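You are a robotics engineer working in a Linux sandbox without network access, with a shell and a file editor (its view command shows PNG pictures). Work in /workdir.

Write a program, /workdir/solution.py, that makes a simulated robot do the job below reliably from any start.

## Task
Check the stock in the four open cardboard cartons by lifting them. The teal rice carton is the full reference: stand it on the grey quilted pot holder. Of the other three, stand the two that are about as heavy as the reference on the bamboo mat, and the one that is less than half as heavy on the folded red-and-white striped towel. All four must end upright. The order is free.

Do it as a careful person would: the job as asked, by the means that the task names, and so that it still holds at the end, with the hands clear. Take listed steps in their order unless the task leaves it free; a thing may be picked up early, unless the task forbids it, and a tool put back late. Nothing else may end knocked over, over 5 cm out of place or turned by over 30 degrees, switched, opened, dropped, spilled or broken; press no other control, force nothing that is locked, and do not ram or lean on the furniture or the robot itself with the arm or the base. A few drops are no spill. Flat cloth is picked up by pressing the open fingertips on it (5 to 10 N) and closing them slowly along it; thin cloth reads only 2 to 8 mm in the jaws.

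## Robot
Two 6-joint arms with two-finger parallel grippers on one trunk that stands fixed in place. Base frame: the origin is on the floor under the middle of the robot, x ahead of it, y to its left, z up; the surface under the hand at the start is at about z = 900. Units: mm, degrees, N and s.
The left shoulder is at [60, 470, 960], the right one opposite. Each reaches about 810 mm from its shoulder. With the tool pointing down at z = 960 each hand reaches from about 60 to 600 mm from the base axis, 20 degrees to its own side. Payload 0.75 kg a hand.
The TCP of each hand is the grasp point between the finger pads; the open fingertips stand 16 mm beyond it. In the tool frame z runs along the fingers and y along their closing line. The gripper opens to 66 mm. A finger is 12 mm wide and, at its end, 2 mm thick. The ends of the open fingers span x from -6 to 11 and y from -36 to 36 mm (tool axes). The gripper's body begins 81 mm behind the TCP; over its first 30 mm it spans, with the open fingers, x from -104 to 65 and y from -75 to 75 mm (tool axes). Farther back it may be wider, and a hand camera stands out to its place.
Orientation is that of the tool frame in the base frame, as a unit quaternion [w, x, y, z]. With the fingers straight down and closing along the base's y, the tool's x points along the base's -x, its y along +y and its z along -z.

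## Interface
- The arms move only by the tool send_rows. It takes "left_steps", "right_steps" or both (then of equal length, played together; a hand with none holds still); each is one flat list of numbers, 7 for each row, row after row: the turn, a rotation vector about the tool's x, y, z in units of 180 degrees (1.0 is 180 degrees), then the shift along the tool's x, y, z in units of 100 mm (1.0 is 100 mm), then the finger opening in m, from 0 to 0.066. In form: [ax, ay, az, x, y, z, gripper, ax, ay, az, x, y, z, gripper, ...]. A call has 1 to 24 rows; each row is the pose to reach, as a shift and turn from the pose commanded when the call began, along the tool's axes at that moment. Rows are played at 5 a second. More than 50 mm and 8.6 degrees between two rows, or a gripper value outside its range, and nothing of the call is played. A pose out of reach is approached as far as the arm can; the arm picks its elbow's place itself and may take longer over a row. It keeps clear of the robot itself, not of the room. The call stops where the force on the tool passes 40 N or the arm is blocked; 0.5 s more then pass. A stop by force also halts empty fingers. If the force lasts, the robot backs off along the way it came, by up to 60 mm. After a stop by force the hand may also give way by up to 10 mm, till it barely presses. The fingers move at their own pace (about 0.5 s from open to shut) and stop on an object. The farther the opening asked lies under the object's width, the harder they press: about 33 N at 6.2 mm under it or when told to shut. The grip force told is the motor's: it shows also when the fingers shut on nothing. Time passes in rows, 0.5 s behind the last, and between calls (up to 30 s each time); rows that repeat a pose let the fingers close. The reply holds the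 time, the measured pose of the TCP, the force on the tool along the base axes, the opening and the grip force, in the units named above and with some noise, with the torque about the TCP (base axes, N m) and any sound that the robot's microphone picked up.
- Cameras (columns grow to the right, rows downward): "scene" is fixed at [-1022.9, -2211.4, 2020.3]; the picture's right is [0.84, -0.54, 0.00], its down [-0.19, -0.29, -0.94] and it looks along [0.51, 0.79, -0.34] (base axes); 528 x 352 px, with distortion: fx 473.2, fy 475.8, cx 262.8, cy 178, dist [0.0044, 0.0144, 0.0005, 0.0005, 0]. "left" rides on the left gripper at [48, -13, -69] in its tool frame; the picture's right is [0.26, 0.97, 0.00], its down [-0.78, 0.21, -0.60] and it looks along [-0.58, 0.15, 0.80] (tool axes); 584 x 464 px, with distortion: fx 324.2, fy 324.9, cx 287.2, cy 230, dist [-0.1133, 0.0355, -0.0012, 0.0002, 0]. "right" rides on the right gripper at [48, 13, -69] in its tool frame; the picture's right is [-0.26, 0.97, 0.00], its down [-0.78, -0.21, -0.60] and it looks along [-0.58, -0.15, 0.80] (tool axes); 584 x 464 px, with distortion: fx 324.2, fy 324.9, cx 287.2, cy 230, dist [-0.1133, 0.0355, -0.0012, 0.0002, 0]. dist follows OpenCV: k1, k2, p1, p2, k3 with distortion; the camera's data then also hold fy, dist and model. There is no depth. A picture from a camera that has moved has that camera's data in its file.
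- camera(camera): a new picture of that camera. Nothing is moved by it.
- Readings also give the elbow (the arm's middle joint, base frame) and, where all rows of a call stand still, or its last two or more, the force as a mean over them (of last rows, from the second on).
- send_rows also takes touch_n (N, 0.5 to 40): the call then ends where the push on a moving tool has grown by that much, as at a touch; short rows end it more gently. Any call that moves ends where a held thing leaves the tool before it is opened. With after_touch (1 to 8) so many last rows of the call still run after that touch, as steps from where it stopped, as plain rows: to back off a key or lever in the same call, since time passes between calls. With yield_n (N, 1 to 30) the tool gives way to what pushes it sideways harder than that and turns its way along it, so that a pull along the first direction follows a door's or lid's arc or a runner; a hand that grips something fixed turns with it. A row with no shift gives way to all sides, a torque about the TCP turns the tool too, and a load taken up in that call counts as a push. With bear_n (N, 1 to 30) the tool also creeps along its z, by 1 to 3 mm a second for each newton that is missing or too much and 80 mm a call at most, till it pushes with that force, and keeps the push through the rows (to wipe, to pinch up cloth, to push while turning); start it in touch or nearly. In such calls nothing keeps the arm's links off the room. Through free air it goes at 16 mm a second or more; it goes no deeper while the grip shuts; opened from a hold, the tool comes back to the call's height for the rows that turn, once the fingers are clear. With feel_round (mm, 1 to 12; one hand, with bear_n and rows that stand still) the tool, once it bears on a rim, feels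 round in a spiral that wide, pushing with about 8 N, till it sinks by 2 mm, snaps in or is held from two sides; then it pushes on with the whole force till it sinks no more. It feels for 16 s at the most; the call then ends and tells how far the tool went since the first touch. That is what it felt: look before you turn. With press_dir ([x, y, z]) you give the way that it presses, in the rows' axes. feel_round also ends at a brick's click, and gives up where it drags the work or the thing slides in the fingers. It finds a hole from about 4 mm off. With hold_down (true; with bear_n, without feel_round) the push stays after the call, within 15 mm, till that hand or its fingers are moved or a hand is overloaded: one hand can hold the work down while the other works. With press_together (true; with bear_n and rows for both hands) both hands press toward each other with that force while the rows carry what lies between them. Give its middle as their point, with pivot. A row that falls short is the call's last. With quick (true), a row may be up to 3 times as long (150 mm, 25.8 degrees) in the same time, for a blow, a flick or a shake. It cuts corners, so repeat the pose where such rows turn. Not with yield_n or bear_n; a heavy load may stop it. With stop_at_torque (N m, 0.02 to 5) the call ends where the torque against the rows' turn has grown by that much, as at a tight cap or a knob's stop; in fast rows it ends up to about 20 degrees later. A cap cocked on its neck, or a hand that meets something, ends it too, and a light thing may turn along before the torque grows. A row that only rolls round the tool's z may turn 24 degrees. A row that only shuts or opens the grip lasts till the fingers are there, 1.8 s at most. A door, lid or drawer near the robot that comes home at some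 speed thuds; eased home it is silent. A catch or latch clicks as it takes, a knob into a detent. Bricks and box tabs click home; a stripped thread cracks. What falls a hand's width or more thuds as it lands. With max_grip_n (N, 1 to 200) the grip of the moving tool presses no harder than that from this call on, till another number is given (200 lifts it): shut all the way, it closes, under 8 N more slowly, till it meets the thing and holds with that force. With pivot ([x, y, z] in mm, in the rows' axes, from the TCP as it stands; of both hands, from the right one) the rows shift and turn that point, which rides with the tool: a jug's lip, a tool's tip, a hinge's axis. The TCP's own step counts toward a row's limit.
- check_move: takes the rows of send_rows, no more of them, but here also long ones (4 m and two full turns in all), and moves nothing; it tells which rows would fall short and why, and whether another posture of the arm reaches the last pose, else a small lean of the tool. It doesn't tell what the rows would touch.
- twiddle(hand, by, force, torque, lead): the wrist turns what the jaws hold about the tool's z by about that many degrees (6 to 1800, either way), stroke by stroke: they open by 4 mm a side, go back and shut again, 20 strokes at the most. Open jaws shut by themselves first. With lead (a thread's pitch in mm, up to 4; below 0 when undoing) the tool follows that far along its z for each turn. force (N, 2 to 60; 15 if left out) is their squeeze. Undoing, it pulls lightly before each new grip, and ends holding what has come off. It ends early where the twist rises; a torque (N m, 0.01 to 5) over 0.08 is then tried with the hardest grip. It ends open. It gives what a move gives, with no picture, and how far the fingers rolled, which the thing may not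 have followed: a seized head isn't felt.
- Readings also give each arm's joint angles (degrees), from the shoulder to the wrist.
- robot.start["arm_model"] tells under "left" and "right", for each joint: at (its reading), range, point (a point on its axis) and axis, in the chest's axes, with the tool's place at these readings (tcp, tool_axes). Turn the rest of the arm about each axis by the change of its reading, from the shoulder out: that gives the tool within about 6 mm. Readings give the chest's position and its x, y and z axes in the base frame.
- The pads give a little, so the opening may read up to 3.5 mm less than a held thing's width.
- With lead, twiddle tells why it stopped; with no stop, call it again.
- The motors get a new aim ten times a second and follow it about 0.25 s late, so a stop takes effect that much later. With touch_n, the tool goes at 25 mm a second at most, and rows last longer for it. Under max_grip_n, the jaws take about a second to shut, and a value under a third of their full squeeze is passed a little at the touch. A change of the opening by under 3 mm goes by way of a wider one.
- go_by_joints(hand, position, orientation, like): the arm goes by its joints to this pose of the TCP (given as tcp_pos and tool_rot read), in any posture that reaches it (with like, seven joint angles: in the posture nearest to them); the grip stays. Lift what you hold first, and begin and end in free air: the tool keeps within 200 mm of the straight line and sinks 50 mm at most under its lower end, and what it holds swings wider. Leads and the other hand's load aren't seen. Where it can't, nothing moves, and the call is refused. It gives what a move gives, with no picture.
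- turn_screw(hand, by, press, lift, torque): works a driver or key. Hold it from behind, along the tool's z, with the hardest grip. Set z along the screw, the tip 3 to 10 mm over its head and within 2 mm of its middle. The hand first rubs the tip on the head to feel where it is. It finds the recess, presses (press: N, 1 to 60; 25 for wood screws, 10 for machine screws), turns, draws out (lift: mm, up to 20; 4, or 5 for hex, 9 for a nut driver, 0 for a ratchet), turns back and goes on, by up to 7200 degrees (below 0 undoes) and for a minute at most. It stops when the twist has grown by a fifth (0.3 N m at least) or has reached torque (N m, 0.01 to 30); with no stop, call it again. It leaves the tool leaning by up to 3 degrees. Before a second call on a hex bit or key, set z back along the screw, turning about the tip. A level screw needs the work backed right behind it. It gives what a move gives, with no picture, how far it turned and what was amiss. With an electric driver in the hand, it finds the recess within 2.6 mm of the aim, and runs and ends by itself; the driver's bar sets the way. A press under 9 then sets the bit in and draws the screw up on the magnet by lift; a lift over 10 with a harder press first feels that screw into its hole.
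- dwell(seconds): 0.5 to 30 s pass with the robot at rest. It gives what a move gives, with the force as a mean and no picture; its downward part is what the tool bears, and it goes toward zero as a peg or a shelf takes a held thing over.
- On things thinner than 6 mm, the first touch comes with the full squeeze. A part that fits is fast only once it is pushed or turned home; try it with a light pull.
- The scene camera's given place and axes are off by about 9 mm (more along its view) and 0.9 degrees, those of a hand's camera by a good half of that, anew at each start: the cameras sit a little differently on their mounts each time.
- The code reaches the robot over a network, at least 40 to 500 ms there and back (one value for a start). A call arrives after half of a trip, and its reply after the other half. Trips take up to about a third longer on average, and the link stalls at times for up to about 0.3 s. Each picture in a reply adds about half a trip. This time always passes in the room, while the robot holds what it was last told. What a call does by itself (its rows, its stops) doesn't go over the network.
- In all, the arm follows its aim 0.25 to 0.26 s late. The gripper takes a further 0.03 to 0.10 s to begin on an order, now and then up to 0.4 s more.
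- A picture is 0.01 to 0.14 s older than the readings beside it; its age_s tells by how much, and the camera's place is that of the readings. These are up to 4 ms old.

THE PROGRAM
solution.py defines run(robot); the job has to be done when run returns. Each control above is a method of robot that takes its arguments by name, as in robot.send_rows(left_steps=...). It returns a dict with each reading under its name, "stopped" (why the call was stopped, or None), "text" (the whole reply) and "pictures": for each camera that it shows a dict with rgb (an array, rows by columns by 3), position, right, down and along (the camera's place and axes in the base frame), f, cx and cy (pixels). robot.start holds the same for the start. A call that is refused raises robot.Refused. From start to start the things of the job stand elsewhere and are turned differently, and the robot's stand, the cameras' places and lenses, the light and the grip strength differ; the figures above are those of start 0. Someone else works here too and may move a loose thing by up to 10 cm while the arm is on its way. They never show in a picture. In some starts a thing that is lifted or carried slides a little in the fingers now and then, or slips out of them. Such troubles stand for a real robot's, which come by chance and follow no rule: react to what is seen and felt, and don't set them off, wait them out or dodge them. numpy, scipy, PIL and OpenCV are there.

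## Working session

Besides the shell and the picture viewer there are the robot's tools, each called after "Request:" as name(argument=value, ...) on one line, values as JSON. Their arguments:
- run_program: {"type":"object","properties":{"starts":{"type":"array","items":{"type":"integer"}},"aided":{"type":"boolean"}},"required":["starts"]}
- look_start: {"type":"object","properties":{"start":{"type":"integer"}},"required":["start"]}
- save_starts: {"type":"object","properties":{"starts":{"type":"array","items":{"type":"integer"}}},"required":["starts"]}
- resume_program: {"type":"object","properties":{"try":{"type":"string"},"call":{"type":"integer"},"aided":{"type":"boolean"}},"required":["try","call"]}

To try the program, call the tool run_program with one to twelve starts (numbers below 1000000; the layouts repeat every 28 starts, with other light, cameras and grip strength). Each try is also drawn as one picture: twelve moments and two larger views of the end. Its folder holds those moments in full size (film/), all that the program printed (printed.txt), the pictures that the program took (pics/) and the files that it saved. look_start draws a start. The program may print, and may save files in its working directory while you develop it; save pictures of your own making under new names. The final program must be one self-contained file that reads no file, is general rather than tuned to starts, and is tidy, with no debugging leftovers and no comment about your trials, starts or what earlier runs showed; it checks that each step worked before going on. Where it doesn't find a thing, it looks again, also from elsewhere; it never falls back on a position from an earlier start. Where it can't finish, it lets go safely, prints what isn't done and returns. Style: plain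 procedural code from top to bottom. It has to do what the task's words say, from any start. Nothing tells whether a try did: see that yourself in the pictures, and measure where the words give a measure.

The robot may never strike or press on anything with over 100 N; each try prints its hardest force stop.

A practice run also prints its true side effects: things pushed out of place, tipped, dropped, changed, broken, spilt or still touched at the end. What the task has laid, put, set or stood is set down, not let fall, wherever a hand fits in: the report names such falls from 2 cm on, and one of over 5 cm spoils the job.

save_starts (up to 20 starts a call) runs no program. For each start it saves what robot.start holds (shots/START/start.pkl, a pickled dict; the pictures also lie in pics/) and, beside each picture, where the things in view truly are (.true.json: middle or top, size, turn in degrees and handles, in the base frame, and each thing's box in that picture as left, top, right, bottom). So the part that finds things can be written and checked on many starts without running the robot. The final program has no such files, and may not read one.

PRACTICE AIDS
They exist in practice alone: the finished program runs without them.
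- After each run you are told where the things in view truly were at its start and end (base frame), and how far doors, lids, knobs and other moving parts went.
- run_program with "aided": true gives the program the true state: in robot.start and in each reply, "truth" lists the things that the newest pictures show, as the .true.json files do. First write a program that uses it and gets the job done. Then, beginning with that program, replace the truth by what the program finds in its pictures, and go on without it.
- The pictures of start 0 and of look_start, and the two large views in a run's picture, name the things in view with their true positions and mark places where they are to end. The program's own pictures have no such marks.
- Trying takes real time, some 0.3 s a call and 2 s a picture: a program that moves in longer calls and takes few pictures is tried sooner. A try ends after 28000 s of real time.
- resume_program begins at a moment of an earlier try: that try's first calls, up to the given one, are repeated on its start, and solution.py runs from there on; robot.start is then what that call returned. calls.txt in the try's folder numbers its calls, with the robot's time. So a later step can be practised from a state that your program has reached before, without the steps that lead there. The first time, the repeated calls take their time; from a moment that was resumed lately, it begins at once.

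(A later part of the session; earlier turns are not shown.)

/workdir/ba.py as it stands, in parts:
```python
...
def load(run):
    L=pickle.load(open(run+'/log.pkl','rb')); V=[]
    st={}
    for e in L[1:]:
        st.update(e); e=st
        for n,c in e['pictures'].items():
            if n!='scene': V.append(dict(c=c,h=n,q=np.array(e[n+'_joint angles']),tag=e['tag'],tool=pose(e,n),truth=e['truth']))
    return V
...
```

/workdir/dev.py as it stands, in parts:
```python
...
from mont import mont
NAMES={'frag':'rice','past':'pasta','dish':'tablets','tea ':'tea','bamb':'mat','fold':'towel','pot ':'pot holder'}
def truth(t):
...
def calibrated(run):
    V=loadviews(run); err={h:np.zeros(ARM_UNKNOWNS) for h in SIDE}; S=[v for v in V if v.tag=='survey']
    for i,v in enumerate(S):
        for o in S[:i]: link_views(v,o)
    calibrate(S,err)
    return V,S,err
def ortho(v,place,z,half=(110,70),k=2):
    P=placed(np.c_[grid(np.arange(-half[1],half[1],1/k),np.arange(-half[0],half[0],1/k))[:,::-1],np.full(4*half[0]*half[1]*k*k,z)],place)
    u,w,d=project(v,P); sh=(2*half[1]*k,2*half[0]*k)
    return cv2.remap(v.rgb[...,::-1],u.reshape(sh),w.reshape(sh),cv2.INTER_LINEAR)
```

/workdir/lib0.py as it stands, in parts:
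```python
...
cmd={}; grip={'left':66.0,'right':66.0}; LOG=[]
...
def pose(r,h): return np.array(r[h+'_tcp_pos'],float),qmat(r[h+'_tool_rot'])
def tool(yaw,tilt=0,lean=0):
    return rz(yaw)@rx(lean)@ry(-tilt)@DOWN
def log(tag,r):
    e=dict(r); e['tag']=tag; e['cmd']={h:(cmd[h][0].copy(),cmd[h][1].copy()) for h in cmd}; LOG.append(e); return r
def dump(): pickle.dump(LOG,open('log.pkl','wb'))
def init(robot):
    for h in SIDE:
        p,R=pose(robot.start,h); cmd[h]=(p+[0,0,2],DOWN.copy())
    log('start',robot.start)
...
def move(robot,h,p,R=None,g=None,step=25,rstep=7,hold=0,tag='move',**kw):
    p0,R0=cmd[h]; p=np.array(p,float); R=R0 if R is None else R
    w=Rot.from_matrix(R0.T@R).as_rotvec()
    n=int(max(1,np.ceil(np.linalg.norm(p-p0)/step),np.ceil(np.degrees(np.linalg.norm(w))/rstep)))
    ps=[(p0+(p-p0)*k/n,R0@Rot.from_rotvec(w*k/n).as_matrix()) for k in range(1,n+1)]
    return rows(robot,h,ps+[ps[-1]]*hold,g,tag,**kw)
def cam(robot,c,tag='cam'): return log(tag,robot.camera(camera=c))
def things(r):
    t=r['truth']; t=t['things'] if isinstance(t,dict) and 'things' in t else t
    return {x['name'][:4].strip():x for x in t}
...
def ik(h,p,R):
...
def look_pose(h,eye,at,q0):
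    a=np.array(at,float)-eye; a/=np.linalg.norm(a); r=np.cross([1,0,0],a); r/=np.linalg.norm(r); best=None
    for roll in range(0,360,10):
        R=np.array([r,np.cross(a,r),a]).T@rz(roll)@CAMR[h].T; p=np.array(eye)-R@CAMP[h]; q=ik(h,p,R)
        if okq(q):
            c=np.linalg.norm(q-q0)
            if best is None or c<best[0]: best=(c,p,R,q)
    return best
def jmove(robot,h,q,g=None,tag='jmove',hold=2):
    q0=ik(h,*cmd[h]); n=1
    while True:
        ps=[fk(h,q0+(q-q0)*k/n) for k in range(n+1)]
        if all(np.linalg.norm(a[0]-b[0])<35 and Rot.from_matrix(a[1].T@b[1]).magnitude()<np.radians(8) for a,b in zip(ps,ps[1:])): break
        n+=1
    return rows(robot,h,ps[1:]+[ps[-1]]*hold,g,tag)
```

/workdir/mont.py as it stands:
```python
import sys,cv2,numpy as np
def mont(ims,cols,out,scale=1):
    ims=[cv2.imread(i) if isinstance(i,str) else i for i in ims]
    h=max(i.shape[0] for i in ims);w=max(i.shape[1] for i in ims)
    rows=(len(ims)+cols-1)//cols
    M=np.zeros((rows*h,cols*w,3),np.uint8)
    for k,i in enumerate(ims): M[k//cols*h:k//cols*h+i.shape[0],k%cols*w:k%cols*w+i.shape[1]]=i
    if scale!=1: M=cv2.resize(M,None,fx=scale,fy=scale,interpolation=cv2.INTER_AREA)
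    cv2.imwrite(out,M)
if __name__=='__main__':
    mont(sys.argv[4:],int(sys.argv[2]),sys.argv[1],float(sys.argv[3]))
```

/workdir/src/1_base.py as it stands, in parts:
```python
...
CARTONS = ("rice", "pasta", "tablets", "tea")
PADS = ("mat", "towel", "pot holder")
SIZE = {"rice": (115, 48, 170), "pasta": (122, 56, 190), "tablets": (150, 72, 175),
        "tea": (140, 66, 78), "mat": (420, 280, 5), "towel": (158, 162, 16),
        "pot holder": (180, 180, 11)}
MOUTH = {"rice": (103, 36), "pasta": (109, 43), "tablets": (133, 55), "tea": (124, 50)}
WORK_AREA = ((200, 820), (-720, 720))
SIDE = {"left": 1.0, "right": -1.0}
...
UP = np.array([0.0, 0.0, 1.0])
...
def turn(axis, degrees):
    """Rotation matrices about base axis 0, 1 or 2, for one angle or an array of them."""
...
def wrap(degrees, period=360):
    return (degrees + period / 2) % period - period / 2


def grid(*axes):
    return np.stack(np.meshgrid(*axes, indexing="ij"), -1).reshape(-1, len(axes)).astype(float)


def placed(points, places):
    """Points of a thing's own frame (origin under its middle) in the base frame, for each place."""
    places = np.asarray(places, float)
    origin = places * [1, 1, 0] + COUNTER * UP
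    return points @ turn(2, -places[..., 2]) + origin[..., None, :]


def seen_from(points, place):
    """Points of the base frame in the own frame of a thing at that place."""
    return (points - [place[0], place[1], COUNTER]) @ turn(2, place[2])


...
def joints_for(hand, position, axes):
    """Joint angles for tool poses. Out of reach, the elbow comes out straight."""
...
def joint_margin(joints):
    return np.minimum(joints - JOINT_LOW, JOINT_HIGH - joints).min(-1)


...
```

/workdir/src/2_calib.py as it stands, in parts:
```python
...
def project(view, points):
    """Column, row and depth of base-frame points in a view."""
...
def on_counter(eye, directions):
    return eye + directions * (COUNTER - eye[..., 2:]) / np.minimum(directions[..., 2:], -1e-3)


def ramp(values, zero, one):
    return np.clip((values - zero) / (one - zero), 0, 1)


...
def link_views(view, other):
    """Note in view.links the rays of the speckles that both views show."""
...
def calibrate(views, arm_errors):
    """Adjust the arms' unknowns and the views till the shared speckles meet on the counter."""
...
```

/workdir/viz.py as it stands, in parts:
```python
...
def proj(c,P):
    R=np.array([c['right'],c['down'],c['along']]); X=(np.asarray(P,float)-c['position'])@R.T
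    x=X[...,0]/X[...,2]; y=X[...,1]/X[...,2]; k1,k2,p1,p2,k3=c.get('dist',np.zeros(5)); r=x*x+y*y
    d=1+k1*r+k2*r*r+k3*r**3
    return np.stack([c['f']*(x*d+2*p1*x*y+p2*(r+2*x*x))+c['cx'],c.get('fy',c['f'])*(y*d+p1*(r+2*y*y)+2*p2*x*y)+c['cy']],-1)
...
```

View /workdir/v/a.png

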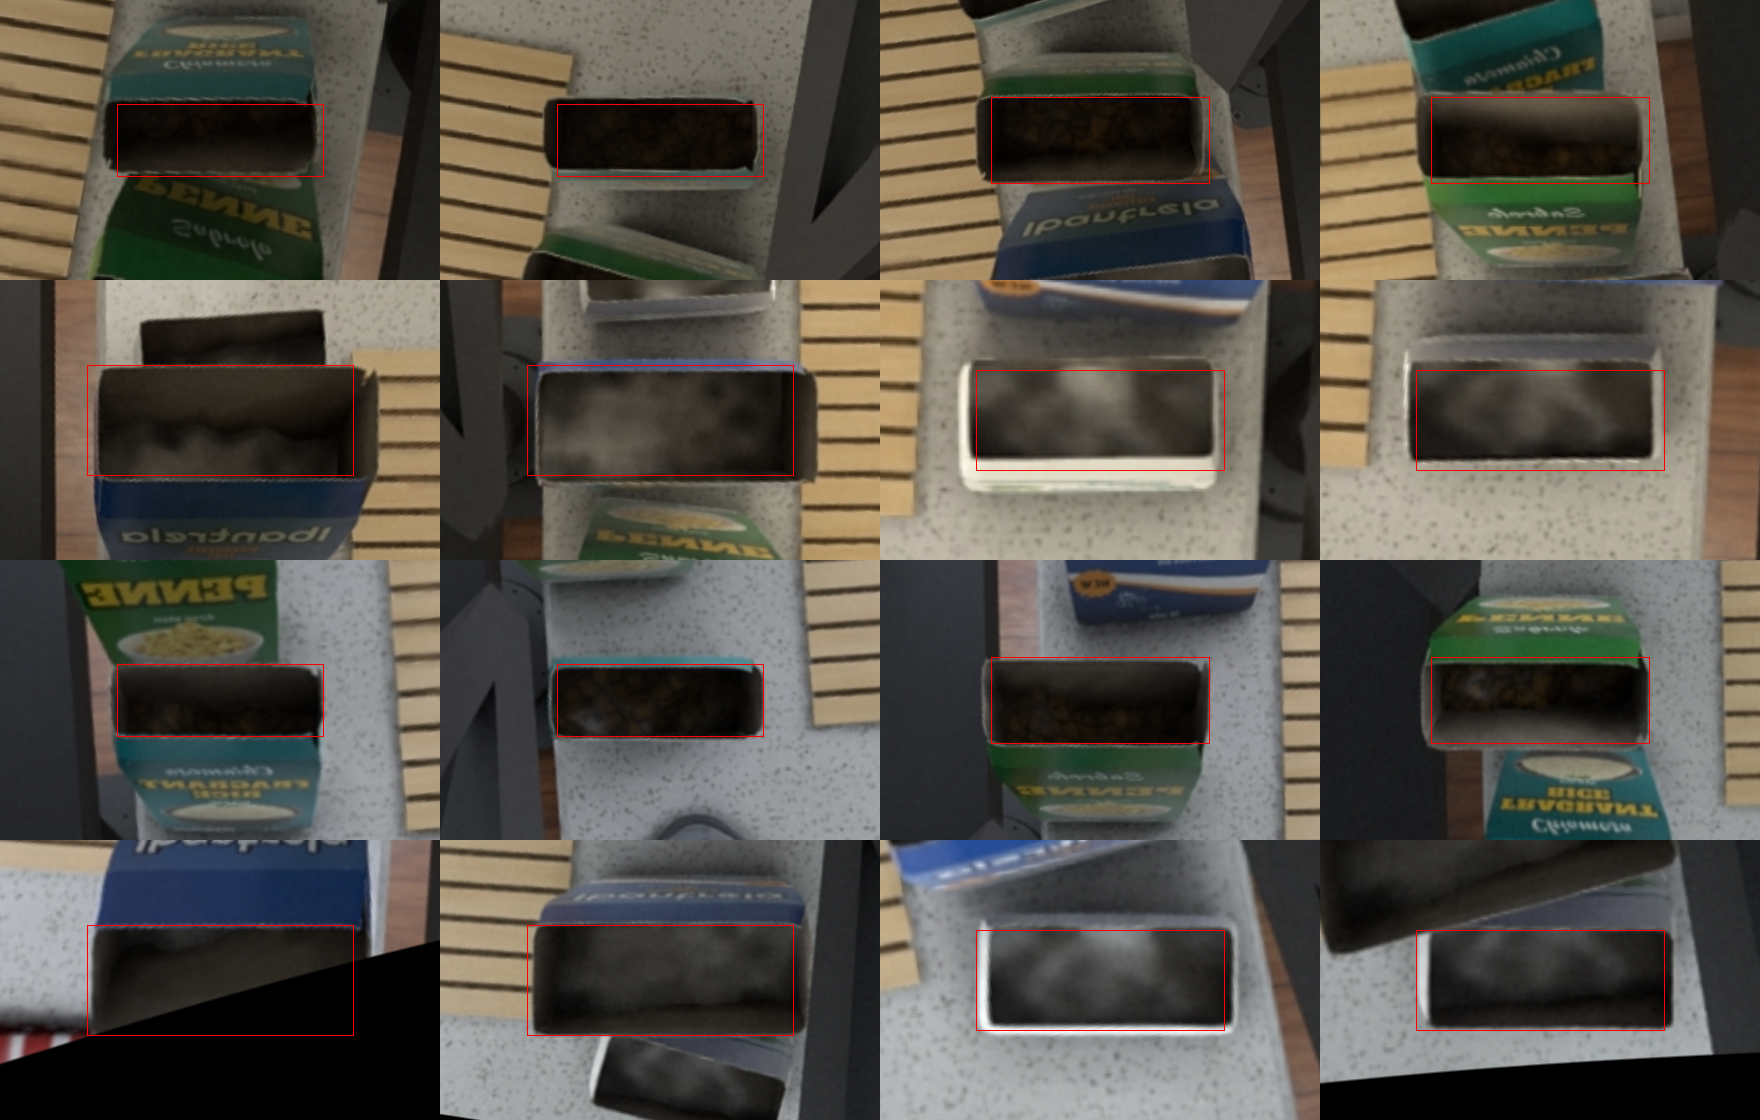

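```bash
cd /workdir; sed -i 's/^MOUTH = .*/MOUTH = {"rice": (105, 37), "pasta": (111, 43), "tablets": (138, 55), "tea": (122, 49)}/' src/1_base.py
cat > src/3_find.py <<'E'
# ---------------------------------------------------------------- finding the things

def finger_mask(views):
    """The pixels that are dark in every view of one hand: its own fingers."""
    dark = np.max([view.maps["value"] for view in views], axis=0) < 0.55
    dark = cv2.morphologyEx(dark.astype(np.uint8), cv2.MORPH_OPEN, np.ones((5, 5), np.uint8))
    _, labels = cv2.connectedComponents(dark)
    from_below = np.isin(labels, labels[-3]) & (dark > 0)
    return cv2.dilate(from_below.astype(np.uint8), np.ones((7, 7), np.uint8)) > 0


def sight_depth(view, cartons):
    """How far each second pixel sees before it meets the fingers or one of these cartons."""
    depth = np.where(view.hidden[::2, ::2], 0.0, np.inf)
    for name, place in cartons.items():
        length, width, height = SIZE[name]
        eye = seen_from(view.eye, place)
        rays = view.rays @ (view.axes.T @ turn(2, place[2])) + 1e-9
        low = (np.array([-length / 2, -width / 2, 0]) - eye) / rays
        high = (np.array([length / 2, width / 2, height + 3]) - eye) / rays
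        enter, leave = np.minimum(low, high).max(-1), np.maximum(low, high).min(-1)
        depth = np.where((enter < leave) & (leave > 0), np.minimum(depth, enter), depth)
    return depth


def outline(length, width, counts=(7, 4), span=0.8):
    """Points along the sides of a level rectangle, and their outward normals."""
    points, normals = [], []
    for side in (-1, 1):
        points += [(t * length / 2, side * width / 2, 0) for t in np.linspace(-span, span, counts[0])]
        points += [(side * length / 2, t * width / 2, 0) for t in np.linspace(-span, span, counts[1])]
        normals += [(0, side, 0)] * counts[0] + [(side, 0, 0)] * counts[1]
    return np.array(points, float), np.array(normals, float)


def ground_under(places, things):
    """Thickness of the pad under the middle of each place, 0 on the bare counter."""
    ground = np.zeros(np.shape(places)[:-1])
    for pad in PADS:
        if pad in things:
            within = (abs(seen_from(places, things[pad]))[..., :2] < np.divide(SIZE[pad][:2], 2)).all(-1)
            ground = np.maximum(ground, within * SIZE[pad][2])
    return ground


def sample(view, depth, layer, points):
    """A map's values where the points show in the view, and whether they are in sight."""
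    columns, rows, distance = project(view, points)
    height, width = view.rgb.shape[:2]
    visible = (columns > 1) & (columns < width - 2) & (rows > 1) & (rows < height - 2) & (distance > 20)
    columns, rows = columns * visible, rows * visible
    visible &= distance < depth[rows.astype(int) // 2, columns.astype(int) // 2] + 8
    return cv2.remap(view.maps[layer], columns, rows, cv2.INTER_LINEAR), visible


def pooled(samples, unseen):
    """Each point's mean over the views that show it, and whether any does."""
    count = sum(visible.astype(float) for _, visible in samples)
    total = sum(values * visible for values, visible in samples)
    return (total + 0.05 * unseen) / (count + 0.05), count > 0


def likeness(name, places, sights, things, blur):
    """For each place: how well edges, filling and colour match the thing, and the share in sight."""
    length, width, height = SIZE[name]
    carton = name in CARTONS
    top = MOUTH[name] if carton else (length, width)
    edge, normals = outline(*top) if carton else outline(*top, counts=(10, 10), span=0.75)
    rise = (ground_under(places, things) * carton)[:, None, None] * UP + height * UP
    inner, outer = (placed(edge + side * blur * normals, places) + rise for side in (-1, 1))
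    filling = placed(grid(np.linspace(-0.36, 0.36, 4), (-0.3, 0.05, 0.3), [0]) * [*top, 0], places) + rise
    layer, sign = (name, 1) if name in ("mat", "towel") else ("light", -1)
    steps = []
    for view, depth in sights:
        (inside, seen_in), (outside, seen_out) = (sample(view, depth, layer, p) for p in (inner, outer))
        steps.append((np.clip(sign * (inside - outside) / 0.5, -1, 1), seen_in & seen_out))
    edges, seen = pooled(steps, 0.25)
    filled, _ = pooled([sample(v, d, "hollow" if carton else name, filling) for v, d in sights], 0.5)
    if carton:
        flaps, normals = outline((length + top[0]) / 2, (width + top[1]) / 2, (5, 3), 0.7)
        flaps = placed(flaps, places) + rise - 15 * UP
        normals = normals @ turn(2, -places[:, 2]) + 0.2 * UP
        total, count = 0.3, 1.0
        for view, depth in sights:
            values, visible = sample(view, depth, name, flaps)
            towards = view.eye - flaps
            weight = visible * ramp((normals * towards).sum(-1) / np.linalg.norm(towards, axis=-1), 0.1, 0.5)
            total, count = total + (values * weight).sum(-1), count + weight.sum(-1)
        colour = total / count
    else:
        colour = 1 - pooled([sample(v, d, name, placed(edge + 14 * normals, places) + rise)
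                             for v, d in sights], 0.4)[0].mean(-1)
    return np.stack([edges.mean(-1), filled.mean(-1), colour, seen.mean(-1)], -1)


def best_place(name, views, things, around=None):
    """The place where the views fit the thing best, anywhere or near a place, and its likeness."""
    others = {other: things[other] for other in CARTONS if other in things and other != name}
    sights = [(view, sight_depth(view, others)) for view in views]
    carton = name in CARTONS
    weights = np.array([1.0, 0.7, 0.6, 0.0])
    step = SIZE[name][0] / 18
    spots = grid(*(np.arange(low, high, step) for low, high in WORK_AREA), [0])
    if around is not None:
        spots = spots[np.linalg.norm(spots[:, :2] - around[:2], axis=1) < 135]
    middle = grid((-11, 0, 11), (-11, 0, 11), [SIZE[name][2]])
    middles = placed(middle, spots) + (ground_under(spots, things) * carton)[:, None, None] * UP
    likely = pooled([sample(v, d, "hollow" if carton else name, middles) for v, d in sights],
                    0.0 if around is None else 0.5)[0].mean(-1)
    spots = spots[np.argsort(-likely)[:min(2500, max(20, (likely > 0.3).sum()))]]
    yaws = np.arange(0, 180, 10)
    scores = np.array([likeness(name, spots + yaw * UP, sights, things, step * 0.8) @ weights for yaw in yaws])
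    places, scores = spots + yaws[scores.argmax(0), None] * UP, scores.max(0)
    results = []
    for _ in range(4):
        place = places[scores.argmax()]
        scores[np.linalg.norm(places[:, :2] - place[:2], axis=1) < 2.5 * step] = -np.inf
        for scale, blur in ((0.5, 0.6), (0.25, 0.4), (0.12, 0.3), (0.06, 0.3)):
            tries = place + grid(*[range(-2, 3)] * 3) * [step, step, 10] * scale
            parts = likeness(name, tries, sights, things, blur * step)
            fit = parts @ weights
            place = np.average(tries, axis=0, weights=np.exp((fit - fit.max()) / 0.02))
        results.append((place, parts[fit.argmax()]))
    return max(results, key=lambda result: result[1] @ weights)


E
cat > t2.py <<'E'
from dev import *
np.set_printoptions(precision=2)
def e(p,t,n): d=p-t; d[2]=wrap(d[2],180 if n in CARTONS+('mat',) else 90); return d
def f(n,d,s): return f"{n[:3]} {d[0]:3.0f} {d[1]:3.0f} {d[2]:2.0f} |{'/'.join(str(int(min(x*100,99))) for x in s)}|"
for run in sorted(os.path.dirname(f) for f in glob.glob(sys.argv[1]+'/log.pkl')):
    V,S,err=calibrated(run); t=time.time()
    for h in SIDE:
        m=finger_mask([v for v in S if v.hand==h])
        for v in V:
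            if v.hand==h: v.hidden=m
    T={}; [T.update(v.truth) for v in S]; th={}; o=[]
    for n in ('pasta','tablets','rice','tea')+PADS:
        th[n],s=best_place(n,S,th); o.append(f(n,e(th[n],T[n],n),s))
    print(run[-2:],' '.join(o),round(time.time()-t)); o=[]
    for v in V:
        if v.tag.startswith('near'):
            for w in S: link_views(v,w)
            calibrate(S+[v],err); n=NAMES[(v.tag[5:]+' ')[:4]]
            p,s=best_place(n,[v],th,th[n]); o.append(f(n,e(p,th[n],n),s)+str(len(v.links)))
    print('   ',' '.join(o))
E
time python3 t2.py 'runs/00[89]*'
```

```text
t0 pas  -6   1  0 |78/99/92/99| tab  -5  -0  1 |82/97/93/99| ric  -7   4  1 |66/96/93/99| tea  -6  -1  0 |86/94/95/99| mat  -9   7  0 |97/85/99/99| tow  -9   3  0 |63/90/99/99| pot 148 -963 20 |42/70/61/99| 7
    ric   1  -1 -1 |96/97/70/99|5 ric   2  -2 -1 |85/97/74/86|5 pas   2  -5 -2 |92/97/80/99|4 pas   3  -4 -0 |71/93/82/81|4 tab   1  -0 -1 |84/91/71/86|3 tab   2  -1 -1 |63/88/71/86|1 tea  -1  -0 -0 |90/85/72/95|6
t2 pas   2  -2 -1 |79/97/84/99| tab  -2  -3 -0 |84/98/96/99| ric   2  -2 -1 |71/96/91/99| tea  -3  -6 -1 |80/91/96/99| mat  -4  -2 -1 |84/74/98/99| tow -10  -4 -0 |49/93/99/99| pot  57 -1115 -32 |59/65/54/97| 7
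    ric   1  -0 -0 |91/97/79/99|6 ric   3  -1  1 |91/97/82/99|5 pas   3  -3 -1 |95/97/82/99|4 pas   5   0  1 |92/97/82/99|0 tab   3  -2  1 |72/97/65/81|4 tab   2  -1 -0 |82/89/76/81|0 tea   1   1  0 |82/85/69/90|5
t6 pas  -1   2  1 |40/81/78/99| tab -14  16  3 |52/81/90/99| ric  -3   4  2 |64/86/80/99| tea  -7  15  2 |68/85/96/99| mat  -9  20  1 |56/74/99/99| tow  -8  19  1 |70/96/99/99| pot 176 -969 26 |49/62/73/99| 7
    ric  -1  -2 -1 |96/97/82/99|2 ric  -0  -3 -1 |82/97/82/99|1 pas  14   1 -1 |64/97/52/86|0 pas   8  -0  1 |76/85/30/77|0 tab   5  -5 -1 |81/97/78/86|2 tab   2  -7 -1 |76/89/73/77|0 tea   0  -4  0 |82/83/70/99|4
10 pas  10  -1 -2 |80/99/82/99| tab   9  -4 -1 |83/96/95/99| ric  10  -2 -1 |93/98/87/99| tea   6  -5 -0 |82/86/96/99| mat   5  -9 -0 |87/82/99/99| tow  -1  -1  0 |54/96/99/99| pot   4 -21  2 |21/95/74/92| 7
    ric   0  -3 -0 |96/97/79/99|3 ric   2  -3  1 |92/97/82/99|2 pas   1  -4  0 |96/97/80/99|3 pas   3  -5 -1 |92/97/82/99|1 tab   0   1  1 |85/97/76/99|1 tab   3   6  1 |67/97/82/90|0
14 pas  -1   5 -1 |74/90/90/99| tab  -4   2  1 |83/96/97/99| ric   1   3  1 |77/98/75/99| tea  -3   1 -0 |86/96/95/99| mat  -6   4 -0 |89/79/99/99| tow  -8   5  1 |56/93/99/99| pot -14  -2 -2 |30/93/64/99| 7
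    ric  -3  -0 -2 |96/97/63/99|2 ric  -2  -0 -2 |92/97/71/99|2 pas   1  -2 -1 |96/97/71/99|1 pas   3  -1 -0 |84/97/82/99|0 tab   0  -0 -0 |88/97/80/95|2 tab  -1  -1  0 |81/93/82/81|0 tea  -1  -1  0 |82/89/74/90|5
16 pas  -2   2  0 |65/96/96/99| tab   3   2  1 |84/97/89/99| ric   0   6  0 |60/94/94/99| tea   1   1 -0 |92/75/95/99| mat  -2   9  0 |98/89/99/99| tow   1   5 -0 |70/98/98/99| pot 312 -974 -15 |50/74/80/99| 7
    ric   0  -0 -0 |95/97/77/99|5 ric   0  -0 -1 |84/97/79/90|5 pas  -2  -2 -2 |88/97/81/90|0 pas  -3  -2 -0 |83/93/82/81|0 tab   4  -1  2 |78/97/64/86|5 tab   4  -1 -1 |66/97/64/77|4 tea   1  -0  1 |82/73/74/90|5
18 pas  -6   5 -0 |78/99/96/99| tab  -2   6  1 |87/97/95/99| ric  -6   7  0 |87/98/94/99| tea  -4   6  0 |90/90/97/99| mat  -9  11  0 |96/86/99/99| tow -12  12  1 |46/99/99/99| pot 307 -1107 -36 |45/65/63/99| 7
    ric   2   0 -0 |95/97/72/99|4 ric   3   1  1 |80/97/76/86|3 pas   1   3  1 |92/97/76/95|1 pas   2   1  1 |86/96/82/86|1
20 pas  -0   2  1 |65/97/93/99| tab  -4   1  0 |80/98/95/99| ric  -1   1  1 |71/97/92/99| tea  -5  -0  0 |80/91/92/99| mat  -6   2 -0 |88/73/99/99| tow  -8   2  1 |54/98/98/99| pot 110 -973 -41 |50/72/79/70| 7
    ric   2  -2 -1 |94/97/81/99|5 ric   3  -1 -1 |86/97/82/90|5 pas   8   1 -1 |90/97/82/95|0 pas  13   2 -0 |66/93/82/77|0 tab  -1   0 -0 |92/97/73/99|4 tab  -1   1 -0 |85/93/71/86|2 tea   3   2  1 |81/84/74/99|2
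22 pas   5  -3  1 |70/98/64/99| tab   7  -6  0 |72/96/83/99| ric   6  -6 -1 |89/98/87/99| tea   3  -5 -1 |96/96/96/99| mat  -1  -9 -1 |97/84/99/99| tow  -2  -0 -0 |53/97/99/99| pot  -6 -18  2 |22/95/60/97| 7
    ric  -1   1  0 |95/97/62/99|2 ric  -2   1 -0 |96/97/73/99|2
23 pas   0  -5  0 |67/98/86/99| tab  -0  -4  0 |72/99/81/99| ric  -0  -6  1 |87/99/95/99| tea   1  -6  1 |76/92/93/99| mat   2   1 -0 |87/78/97/99| tow  -1  -3  1 |65/98/99/99| pot  -2  -9  0 |31/96/65/87| 7
    ric  -3   1  0 |96/97/54/99|5 ric  -2   2  0 |96/97/68/99|4 pas  -2   0  0 |96/97/69/99|4 pas  -1  -1  0 |88/97/81/90|2
26 pas   4   4  1 |87/99/87/99| tab   4   8 -0 |92/98/89/99| ric   5   7  1 |83/97/94/99| tea   5   9  1 |87/89/94/99| mat  -2  11  0 |78/81/98/97| tow   0  12 -0 |60/86/85/67| pot -10  14  0 |26/81/78/99| 6
    tab   1   1  1 |94/97/78/99|2 tab  -0   1  0 |87/97/78/90|1 tea   2   2  0 |88/89/78/99|2
t3 pas  -7  -5 -1 |82/99/82/99| tab  -7  -5 -0 |78/98/95/95| ric  -4  -4  0 |78/91/79/99| tea  -8  -5 -0 |92/91/96/99| mat -10  -2 -0 |95/75/99/99| tow -15  -1 -0 |57/98/99/99| pot -43 -932 35 |42/76/70/92| 7
    ric   1  -2 -0 |96/97/76/99|5 ric   3  -1 -0 |89/97/82/99|2 pas   1  -3  0 |92/97/49/99|5 pas   2  -2 -5 |70/97/65/99|4 tab   1   2  1 |79/93/36/77|4 tab   1   2  0 |74/89/51/72|4 tea   3   1 -0 |77/87/70/90|3
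t4 pas   1   6  1 |67/99/94/99| tab   5   6  1 |79/98/93/99| ric   3   9  0 |79/99/87/99| tea   2   7  0 |83/95/94/99| mat  -0   9  1 |93/86/97/99| tow  -1  10  0 |58/97/99/99| pot 170 -1028 34 |43/72/87/99| 7
    ric   0  -6 -1 |96/97/74/99|4 ric  -1  -5  1 |91/97/77/99|2 pas   5  -6  0 |86/97/77/99|0 pas   7  -7 -1 |75/97/82/86|0 tab  -1  -2  1 |92/97/76/99|2 tab  -8  -3  2 |78/93/76/86|0 tea  -1  -5  0 |80/88/69/99|3
t5 pas   5   3 -1 |70/97/96/99| tab   9   3  0 |77/96/86/99| ric   5   3  0 |91/99/80/99| tea   5   4 -0 |77/89/93/99| mat   4   7 -0 |97/85/99/99| tow  -4   7 -0 |52/98/98/99| pot 115 -1090 10 |45/82/81/99| 7
    ric   2  -2 -1 |96/97/72/99|4 ric   2  -2 -1 |92/97/80/99|4 pas   4  -1  0 |96/97/82/99|1 pas   7  -1 -0 |95/97/82/99|0 tab   1  -2  1 |95/97/75/99|4 tab   1  -3 -0 |83/97/82/86|3 tea  -0  -2  0 |83/91/67/99|4
t7 pas   4   3 -0 |73/98/92/99| tab   5   0  0 |72/95/77/99| ric  -0   2  0 |71/86/89/99| tea   2   0 -0 |89/90/96/99| mat  -1   6  0 |89/77/98/99| tow  -0   4  1 |52/94/98/99| pot -13   5  1 |31/90/69/99| 7
    ric  -2   1 -0 |94/97/79/99|5 ric  -1   0 -0 |87/97/80/90|5 pas   6  -4 -1 |88/97/82/99|0 pas   3  -6 -2 |69/97/82/86|0 tab   0  -2  1 |85/95/58/90|4 tab   1  -2 -0 |72/93/72/99|4 tea   0  -0  0 |94/91/75/99|4
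real	2m30.055s
user	2m37.724s
sys	0m1.878s
```

```bash
cd /workdir; cat > t1.py <<'E'
from dev import *
ims=[]
for run in ('runs/008_start6','runs/009_start20','runs/009_start10'):
    V,S,err=calibrated(run); print(err)
    for v in S:
        o=[]
        for w,a,b in v.links:
            d=on_counter(v.eye,a@v.axes.T)-on_counter(w.eye,b@w.axes.T); o.append(([x is w for x in S].index(True),len(a),round(float(np.median(np.linalg.norm(d,axis=1))),1)))
        if run[-1]=='6': print(v.own_error,o)
    for n,vs in (('pot holder',(0,1)),('towel',(4,5))):
        for i in vs:
            im=ortho(S[i],S[i].truth[n],SIZE[n][2],(110,110)); a,b,_=SIZE[n]
            cv2.rectangle(im,(220-a,220-b),(220+a,220+b),(0,0,255),1); ims.append(im)
    if run[-1]=='6': ims+=[cv2.resize(S[i].rgb[...,::-1],(440,350)) for i in (2,3,6,7)]
mont(ims,4,'v/a.png',.8)
E
python3 t1.py
```

```text
{'left': array([-0. , -0.5, -0.2,  0.7, -0.2, -2.1,  0.4,  0.1,  0.6, -0.4, -0.2,  0.4, -0.4, -0.5, -0.2, -0.5, -0.1,  0.2, -0.3]), 'right': array([-0. ,  0.1, -0.4,  1.8,  0.2,  0.9,  0.2, -0.3, -0.3,  0.3, -0. ,  0.3,  0.2, -0.6,  0.6, -1. , -0.1,  0. ,  0. ])}
[ 0.2 -0.3  0.   0.2  0.1 -0.4] []
[-0.2  0.1 -0.5  0.5  0.   0.2] [(0, 58, 0.7)]
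[ 0.2  0.  -1.   0.4  0.5  0.4] [(1, 27, 0.9)]
[-0.2  0.2  1.4 -1.2  0.  -0.1] [(0, 20, 0.6), (1, 39, 1.0), (2, 56, 1.3)]
[ 0.2  0.3  0.6  0.2 -0.1  0.1] []
[-0.  -0.2 -0.1 -0.3  0.   0. ] [(4, 60, 0.5)]
[-0.2 -0.3 -0.3  0.2  0.1 -0.1] [(4, 26, 0.5), (5, 20, 0.5)]
[-0.   0.2  0.1  0.1  0.1 -0. ] [(4, 55, 0.5), (5, 52, 0.5), (6, 45, 0.8)]
{'left': array([ 0.8,  0.2, -0. , -1. ,  0.6,  0.3, -0.2, -0.1, -0.3,  0.4,  0.4,  0.3,  0.1, -0.5, -0.2, -1. ,  0.3,  0.1,  0.1]), 'right': array([-1.3, -0.5,  0.3,  1.1,  0.3, -0.7, -0.3,  0.1, -0.2, -0.1,  0.5,  0.6, -0.1, -0.4,  0. ,  0.1,  0.3,  0.4, -0.1])}
{'left': array([-0.1, -0.4, -0.2, -0.8, -1.6,  0.2, -0.1, -0. , -0. , -0.5,  0.6,  0.1,  0. ,  0.4,  0.3,  0. ,  0.4,  0.1, -0. ]), 'right': array([-0.4, -0.2,  0.3, -0.2, -0. ,  0.1,  0.1,  0.3,  0.1, -0.3,  0.1,  0.1,  0. , -0.1, -0.5,  0.9,  0.1,  0.1,  0. ])}
```

View /workdir/v/a.png

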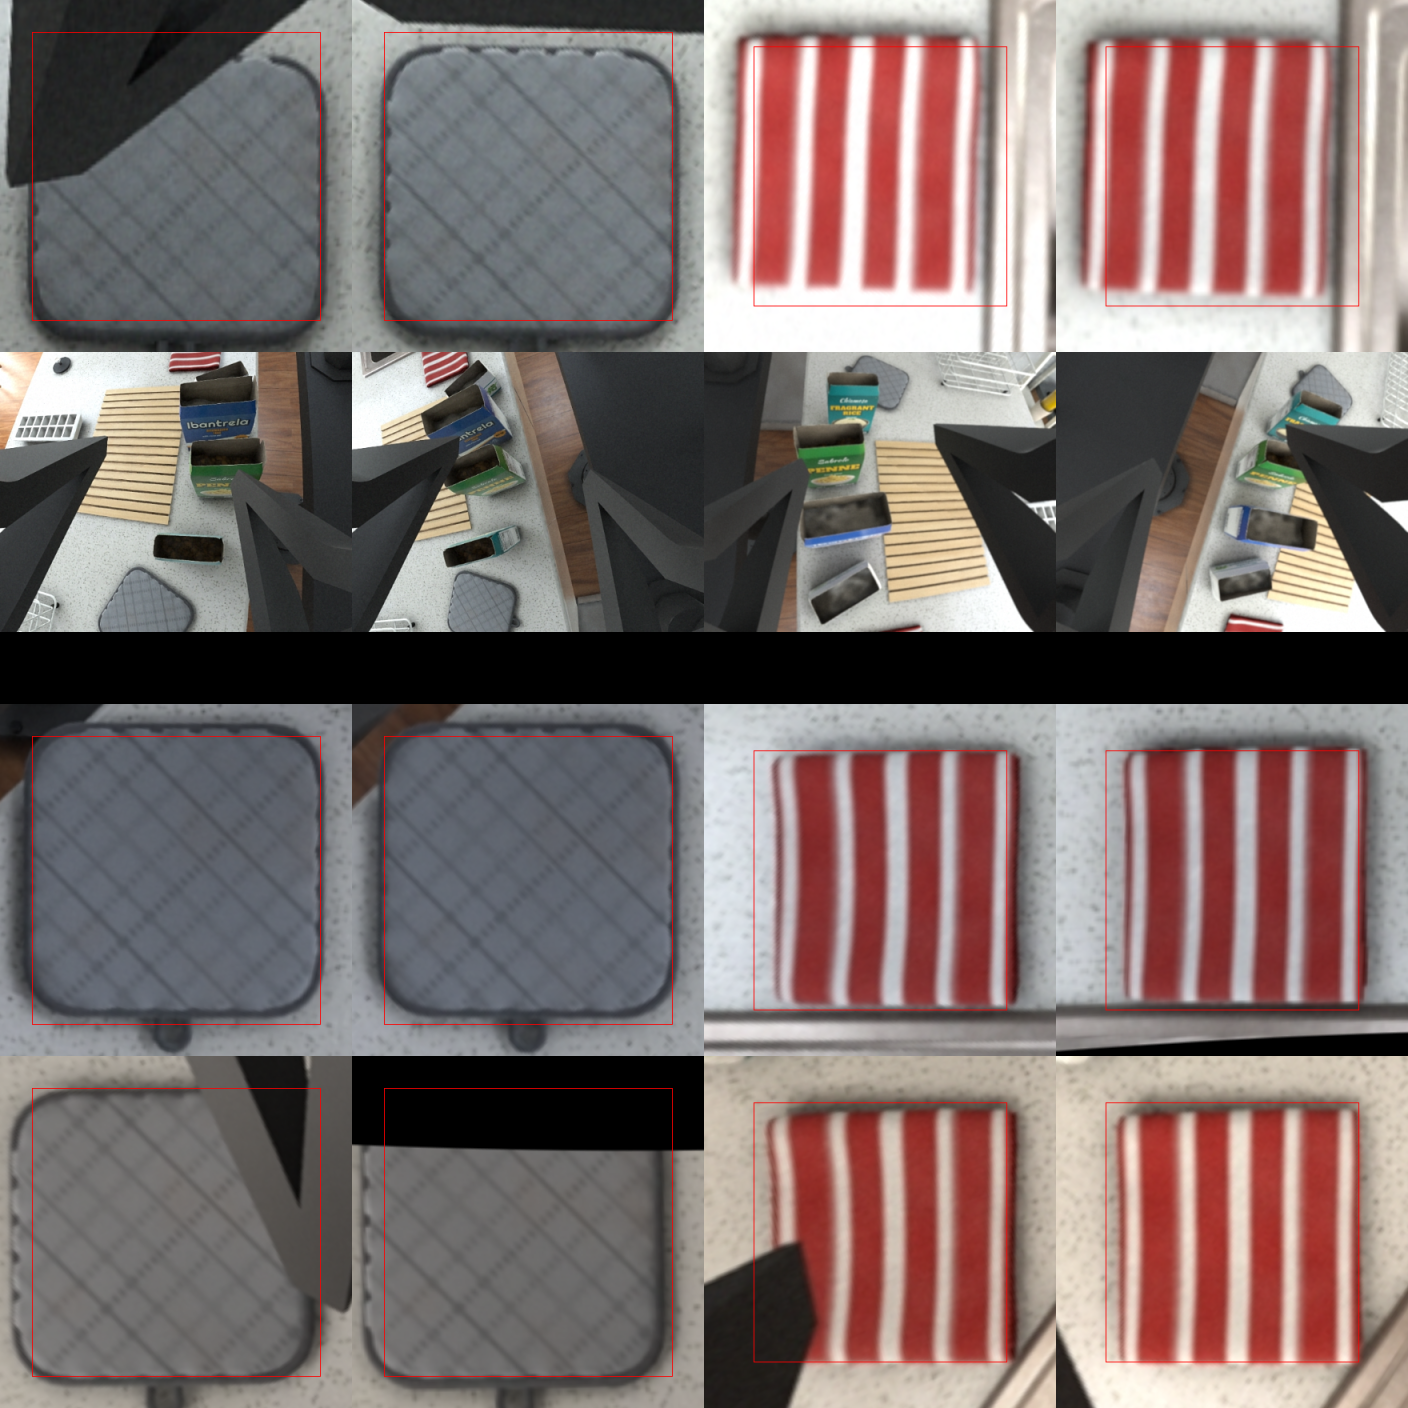

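```bash
cd /workdir
cat > e5.py <<'E'
def run(robot):
    init(robot)
    for h in SIDE:
        p=cmd[h][0].copy(); p[2]=max(p[2],1150); p[1]+=SIDE[h]*25; move(robot,h,p,step=30)
    jmove(robot,'right',ik('right',[330,-200,1190],tool(0,0)),g=30)
    jmove(robot,'left',look_pose('left',np.array([330,130,1270.]),(330,-200,1270),ik('left',*cmd['left']))[3]); cam(robot,'left')
    jmove(robot,'right',ik('right',[330,-200,1190],tool(-90,0))); cam(robot,'left')
    jmove(robot,'right',ik('right',[330,-200,1190],tool(90,0))); cam(robot,'left')
    dump()
E
cat lib0.py e5.py > solution.py
```

```text
(no output)
```

Request:
run_program(starts=[7], aided=true)

```text
start 7: the program ran to its end; ended at 19 s after 10 calls; force stops 0; side effects: none; picture: runs/010_start7/film.png
truly, at the start (base frame, mm): fragrant rice box middle [397.0, 101.0, 985.0], turned 130.0 degrees; pot holder middle [486.0, 336.0, 906.0], turned -143.0 degrees; tea box middle [401.0, -235.0, 939.0], turned -1.0 degrees; folded tea towel middle [367.0, -416.0, 908.0], turned -174.0 degrees; pasta box middle [380.0, -16.0, 995.0], turned 0.0 degrees; bamboo mat middle [630.0, -86.0, 902.0], turned -90.0 degrees; dishwasher tablet box middle [347.0, -107.0, 987.0], turned 12.0 degrees
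truly, at the end (base frame, mm): fragrant rice box middle [397.0, 101.0, 985.0], turned 130.0 degrees; pot holder middle [486.0, 336.0, 906.0], turned -143.0 degrees; tea box middle [401.0, -235.0, 939.0], turned -1.0 degrees; folded tea towel middle [367.0, -416.0, 908.0], turned -174.0 degrees; pasta box middle [380.0, -16.0, 995.0], turned 0.0 degrees; bamboo mat middle [630.0, -86.0, 902.0], turned -90.0 degrees; dishwasher tablet box middle [347.0, -107.0, 987.0], turned 12.0 degrees
```

```bash
cd /workdir; python3 - <<'E'
from viz import *
import glob
L=pickle.load(open(sorted(glob.glob('runs/*'))[-1]+'/log.pkl','rb')); st={}; ims=[]
for e in L[1:]:
    st.update(e)
    for c in e['pictures'].values():
        p,R=pose(st,'right'); ax=0 if not ims else 1
        a,z=np.meshgrid(np.arange(-130,130,.4),np.arange(-230,30,.4))
        u=proj(c,p+a[...,None]*R[:,ax]+z[...,None]*R[:,2]).astype(np.float32)
        im=cv2.remap(np.ascontiguousarray(c['rgb'][...,::-1]),u[...,0],u[...,1],cv2.INTER_CUBIC); im=(255*(im/255)**.6).astype(np.uint8)
        for v in range(-100,101,50):
            for w in range(-200,1,50): cv2.drawMarker(im,(int((v+130)/.4),int((w+230)/.4)),(0,0,255),0,8)
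        ims.append(im)
mont(ims,3,'v/a.png')
E
```

```text
(no output)
```

View /workdir/v/a.png

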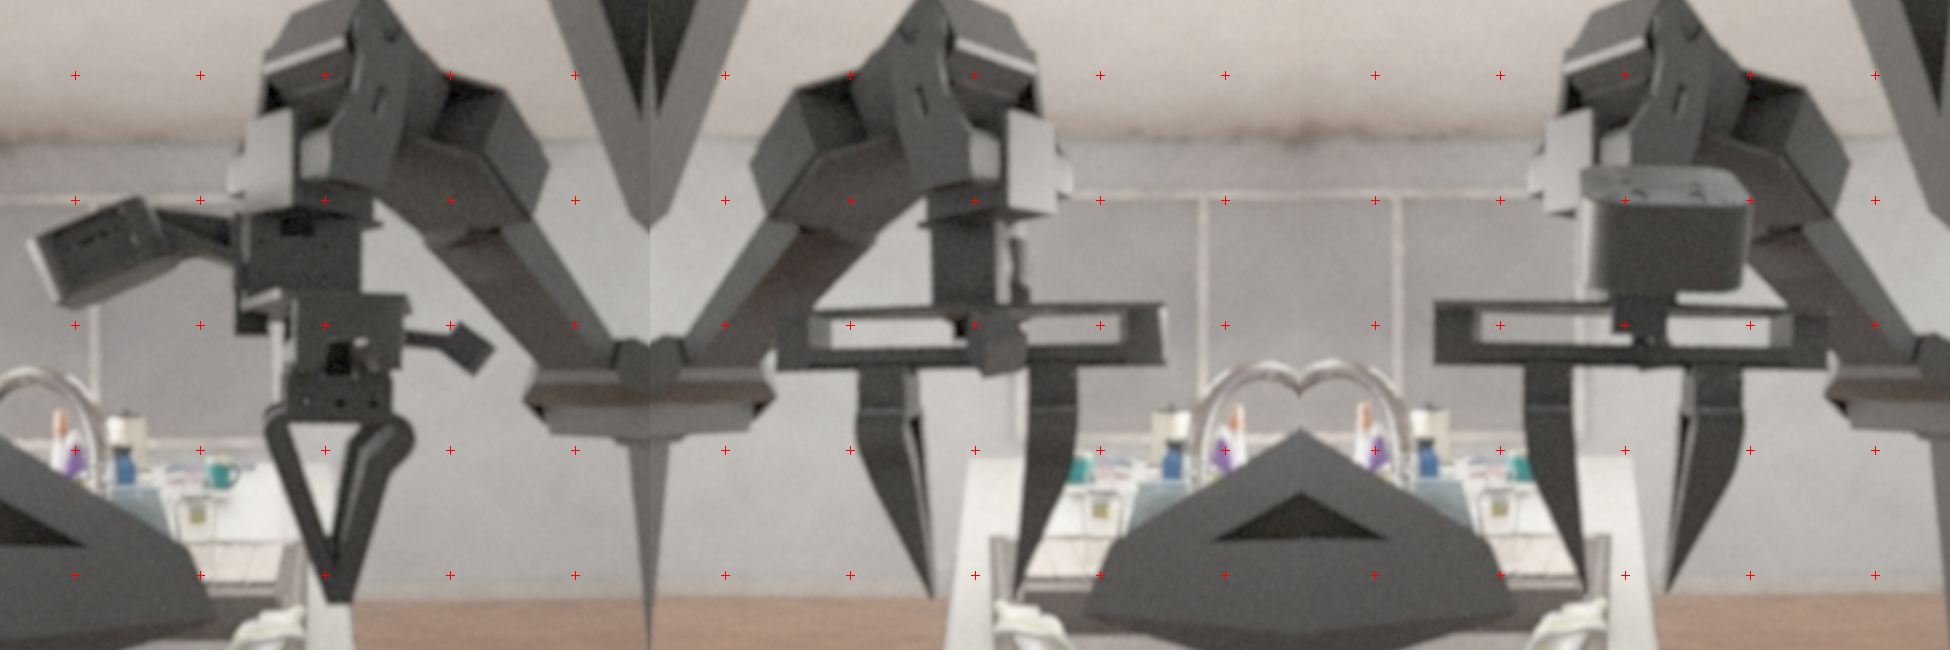

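```bash
cd /workdir; cat > t3.py <<'E'
from dev import *
import json, lib0
R=[]
for f in sorted(glob.glob('runs/00[89]*/log.pkl')):
    L=pickle.load(open(f,'rb')); prev=L[0]
    for e in L[1:]:
        if 'clock' not in e: continue
        for h in SIDE:
            if not np.allclose(e['cmd'][h][0],prev['cmd'][h][0]):
                p,A=lib0.pose(e,h); q=joints_for(h,p,A); qc=joints_for(h,*e['cmd'][h]); q0=joints_for(h,*lib0.pose(prev,h))
                R.append(np.r_[q[2],np.linalg.norm(e[h+'_contact_force']),(p-e['cmd'][h][0])[2],q-qc,np.sign(q-q0)])
        prev=e
R=np.array(R)
for lo,hi in((10,22),(22,28),(28,35),(35,45),(45,60),(60,100)):
    m=(R[:,0]>=lo)&(R[:,0]<hi); print(lo,m.sum(),'F',np.percentile(R[m,1],[50,90,100]),'ez',np.percentile(R[m,2],[0,10,50,90,100]),'dq',np.median(R[m,3:9],0),R[m,3:9].std(0))
def tool(yaw,tilt): return turn(2,yaw)@turn(1,90-tilt)@TOOL_AHEAD
for s in list(range(28)):
    if s==9: continue
    T=truth(json.load(open(f'shots/{s}/pics/000_scene.true.json'))['things']); o=[]
    for n,pad in (('rice','pot holder'),('pasta','mat'),('tablets','mat'),('tea','towel')):
        L,W,H=SIZE[n]; r=''
        P=grid(range(-180,181,15),range(-120,121,15),range(0,360,15)); C=np.array([[a*L/2,b*W/2,0] for a in(1,-1) for b in (1,-1)])
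        P=P[(abs(placed(C,P)[...,:2])<np.array(SIZE[pad][:2])/2-(25 if pad=='mat' else 5)).all((1,2))]
        if pad!='mat': P=P[(P[:,:2]==0).all(1)]
        P=np.c_[placed(P*[1,1,0],T[pad])[:,:2],P[:,2]+T[pad][2]]
        for h in SIDE:
            def ok(pl,hd,tilt,side):
                return joint_margin(joints_for(h,placed(np.array([[0,side*W/2,H-20+40]]),pl)[...,0,:],tool(pl[...,2]+hd,tilt)))>0
            t=[t for t in range(0,80,5) if any(ok(T[n],hd,t,sd) and ok(P,hd,t,sd).any() for hd in (0,180) for sd in (1,-1))]
            r+=f' {t[0] if t else "--":>2}'
        o.append(n+r)
    print(s,' '.join(o),end='\n' if s%2 else '   || ')
E
python3 t3.py
```

```text
10 3 F [16.9 20.3 21.1] ez [-11.7  -8.5   4.2   4.5   4.6] dq [-7.1  3.1 -7.8  6.6  6.1 -7.6] [0.  0.7 2.1 0.2 1.2 0.9]
22 9 F [25.6 30.8 32.1] ez [0.6 1.  1.5 4.5 5. ] dq [-0.1  0.3 -1.7  0.   1.  -0.3] [0.2 1.5 2.8 0.3 1.5 1.4]
28 63 F [28.  31.7 33.1] ez [-15.7 -10.6  -1.3   1.7   4.8] dq [-0.3  0.5 -0.8  0.1  0.8  0.2] [0.3 1.2 1.8 0.4 1.  0.5]
35 66 F [24.2 29.4 34.9] ez [-44.8 -14.3  -0.5   3.5   6.5] dq [-0.2  0.2  0.1  0.2  0.3 -0. ] [3.2 4.2 4.6 3.3 1.1 0.4]
45 66 F [23.5 29.5 35.4] ez [-16.1 -12.9  -5.6   0.9   4.4] dq [-0.1  1.3 -0.3  0.1  0.4 -0.1] [0.8 1.2 1.  0.9 0.7 0.9]
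60 127 F [17.  22.6 27.1] ez [-13.4  -9.8  -4.   -0.3   4.2] dq [-0.2  1.2 -0.4  0.2  0.3 -0.1] [0.5 0.7 0.8 0.3 0.5 0.3]
0 rice  0 -- pasta 30 25 tablets 45 15 tea --  0   || 1 rice  0 -- pasta 35 45 tablets 35 10 tea --  0
2 rice  0 -- pasta 40 60 tablets 50 30 tea --  0   || 3 rice 10 -- pasta 60 30 tablets -- 30 tea --  0
4 rice  0 -- pasta 20 -- tablets 20 30 tea --  0   || 5 rice  0 -- pasta 25 30 tablets 40 15 tea --  0
6 rice  0 -- pasta 60 35 tablets -- 35 tea --  0   || 7 rice  0 -- pasta 50 25 tablets -- 20 tea --  0
8 rice  0 -- pasta 30 65 tablets 30 45 tea --  0   || 10 rice  0 -- pasta 30 -- tablets 30 -- tea --  0   || 11 rice  0 -- pasta 60 30 tablets -- 30 tea --  0
12 rice  0 -- pasta 35 -- tablets 40 35 tea --  0   || 13 rice  0 -- pasta 35 -- tablets 45 35 tea --  0
14 rice  0 -- pasta 20 -- tablets 25 30 tea --  0   || 15 rice  0 -- pasta 45 25 tablets 50 25 tea --  0
16 rice  0 -- pasta 25 45 tablets 60 15 tea --  0   || 17 rice  0 -- pasta 30 30 tablets -- 15 tea --  0
18 rice  0 -- pasta 20 75 tablets 15 60 tea --  0   || 19 rice  0 -- pasta 40 40 tablets 45 30 tea --  0
20 rice  0 -- pasta 35 15 tablets --  5 tea --  0   || 21 rice 10 -- pasta -- 20 tablets 65 20 tea --  0
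22 rice  0 -- pasta  0 70 tablets  0 60 tea --  0   || 23 rice  0 -- pasta 25 75 tablets 25 50 tea --  0
24 rice  0 -- pasta 35 55 tablets 40 45 tea --  0   || 25 rice  0 -- pasta 35 70 tablets -- 10 tea --  0
26 rice 50 -- pasta -- 25 tablets -- 25 tea --  0   || 27 rice  0 -- pasta 35 30 tablets 55 15 tea --  0
```

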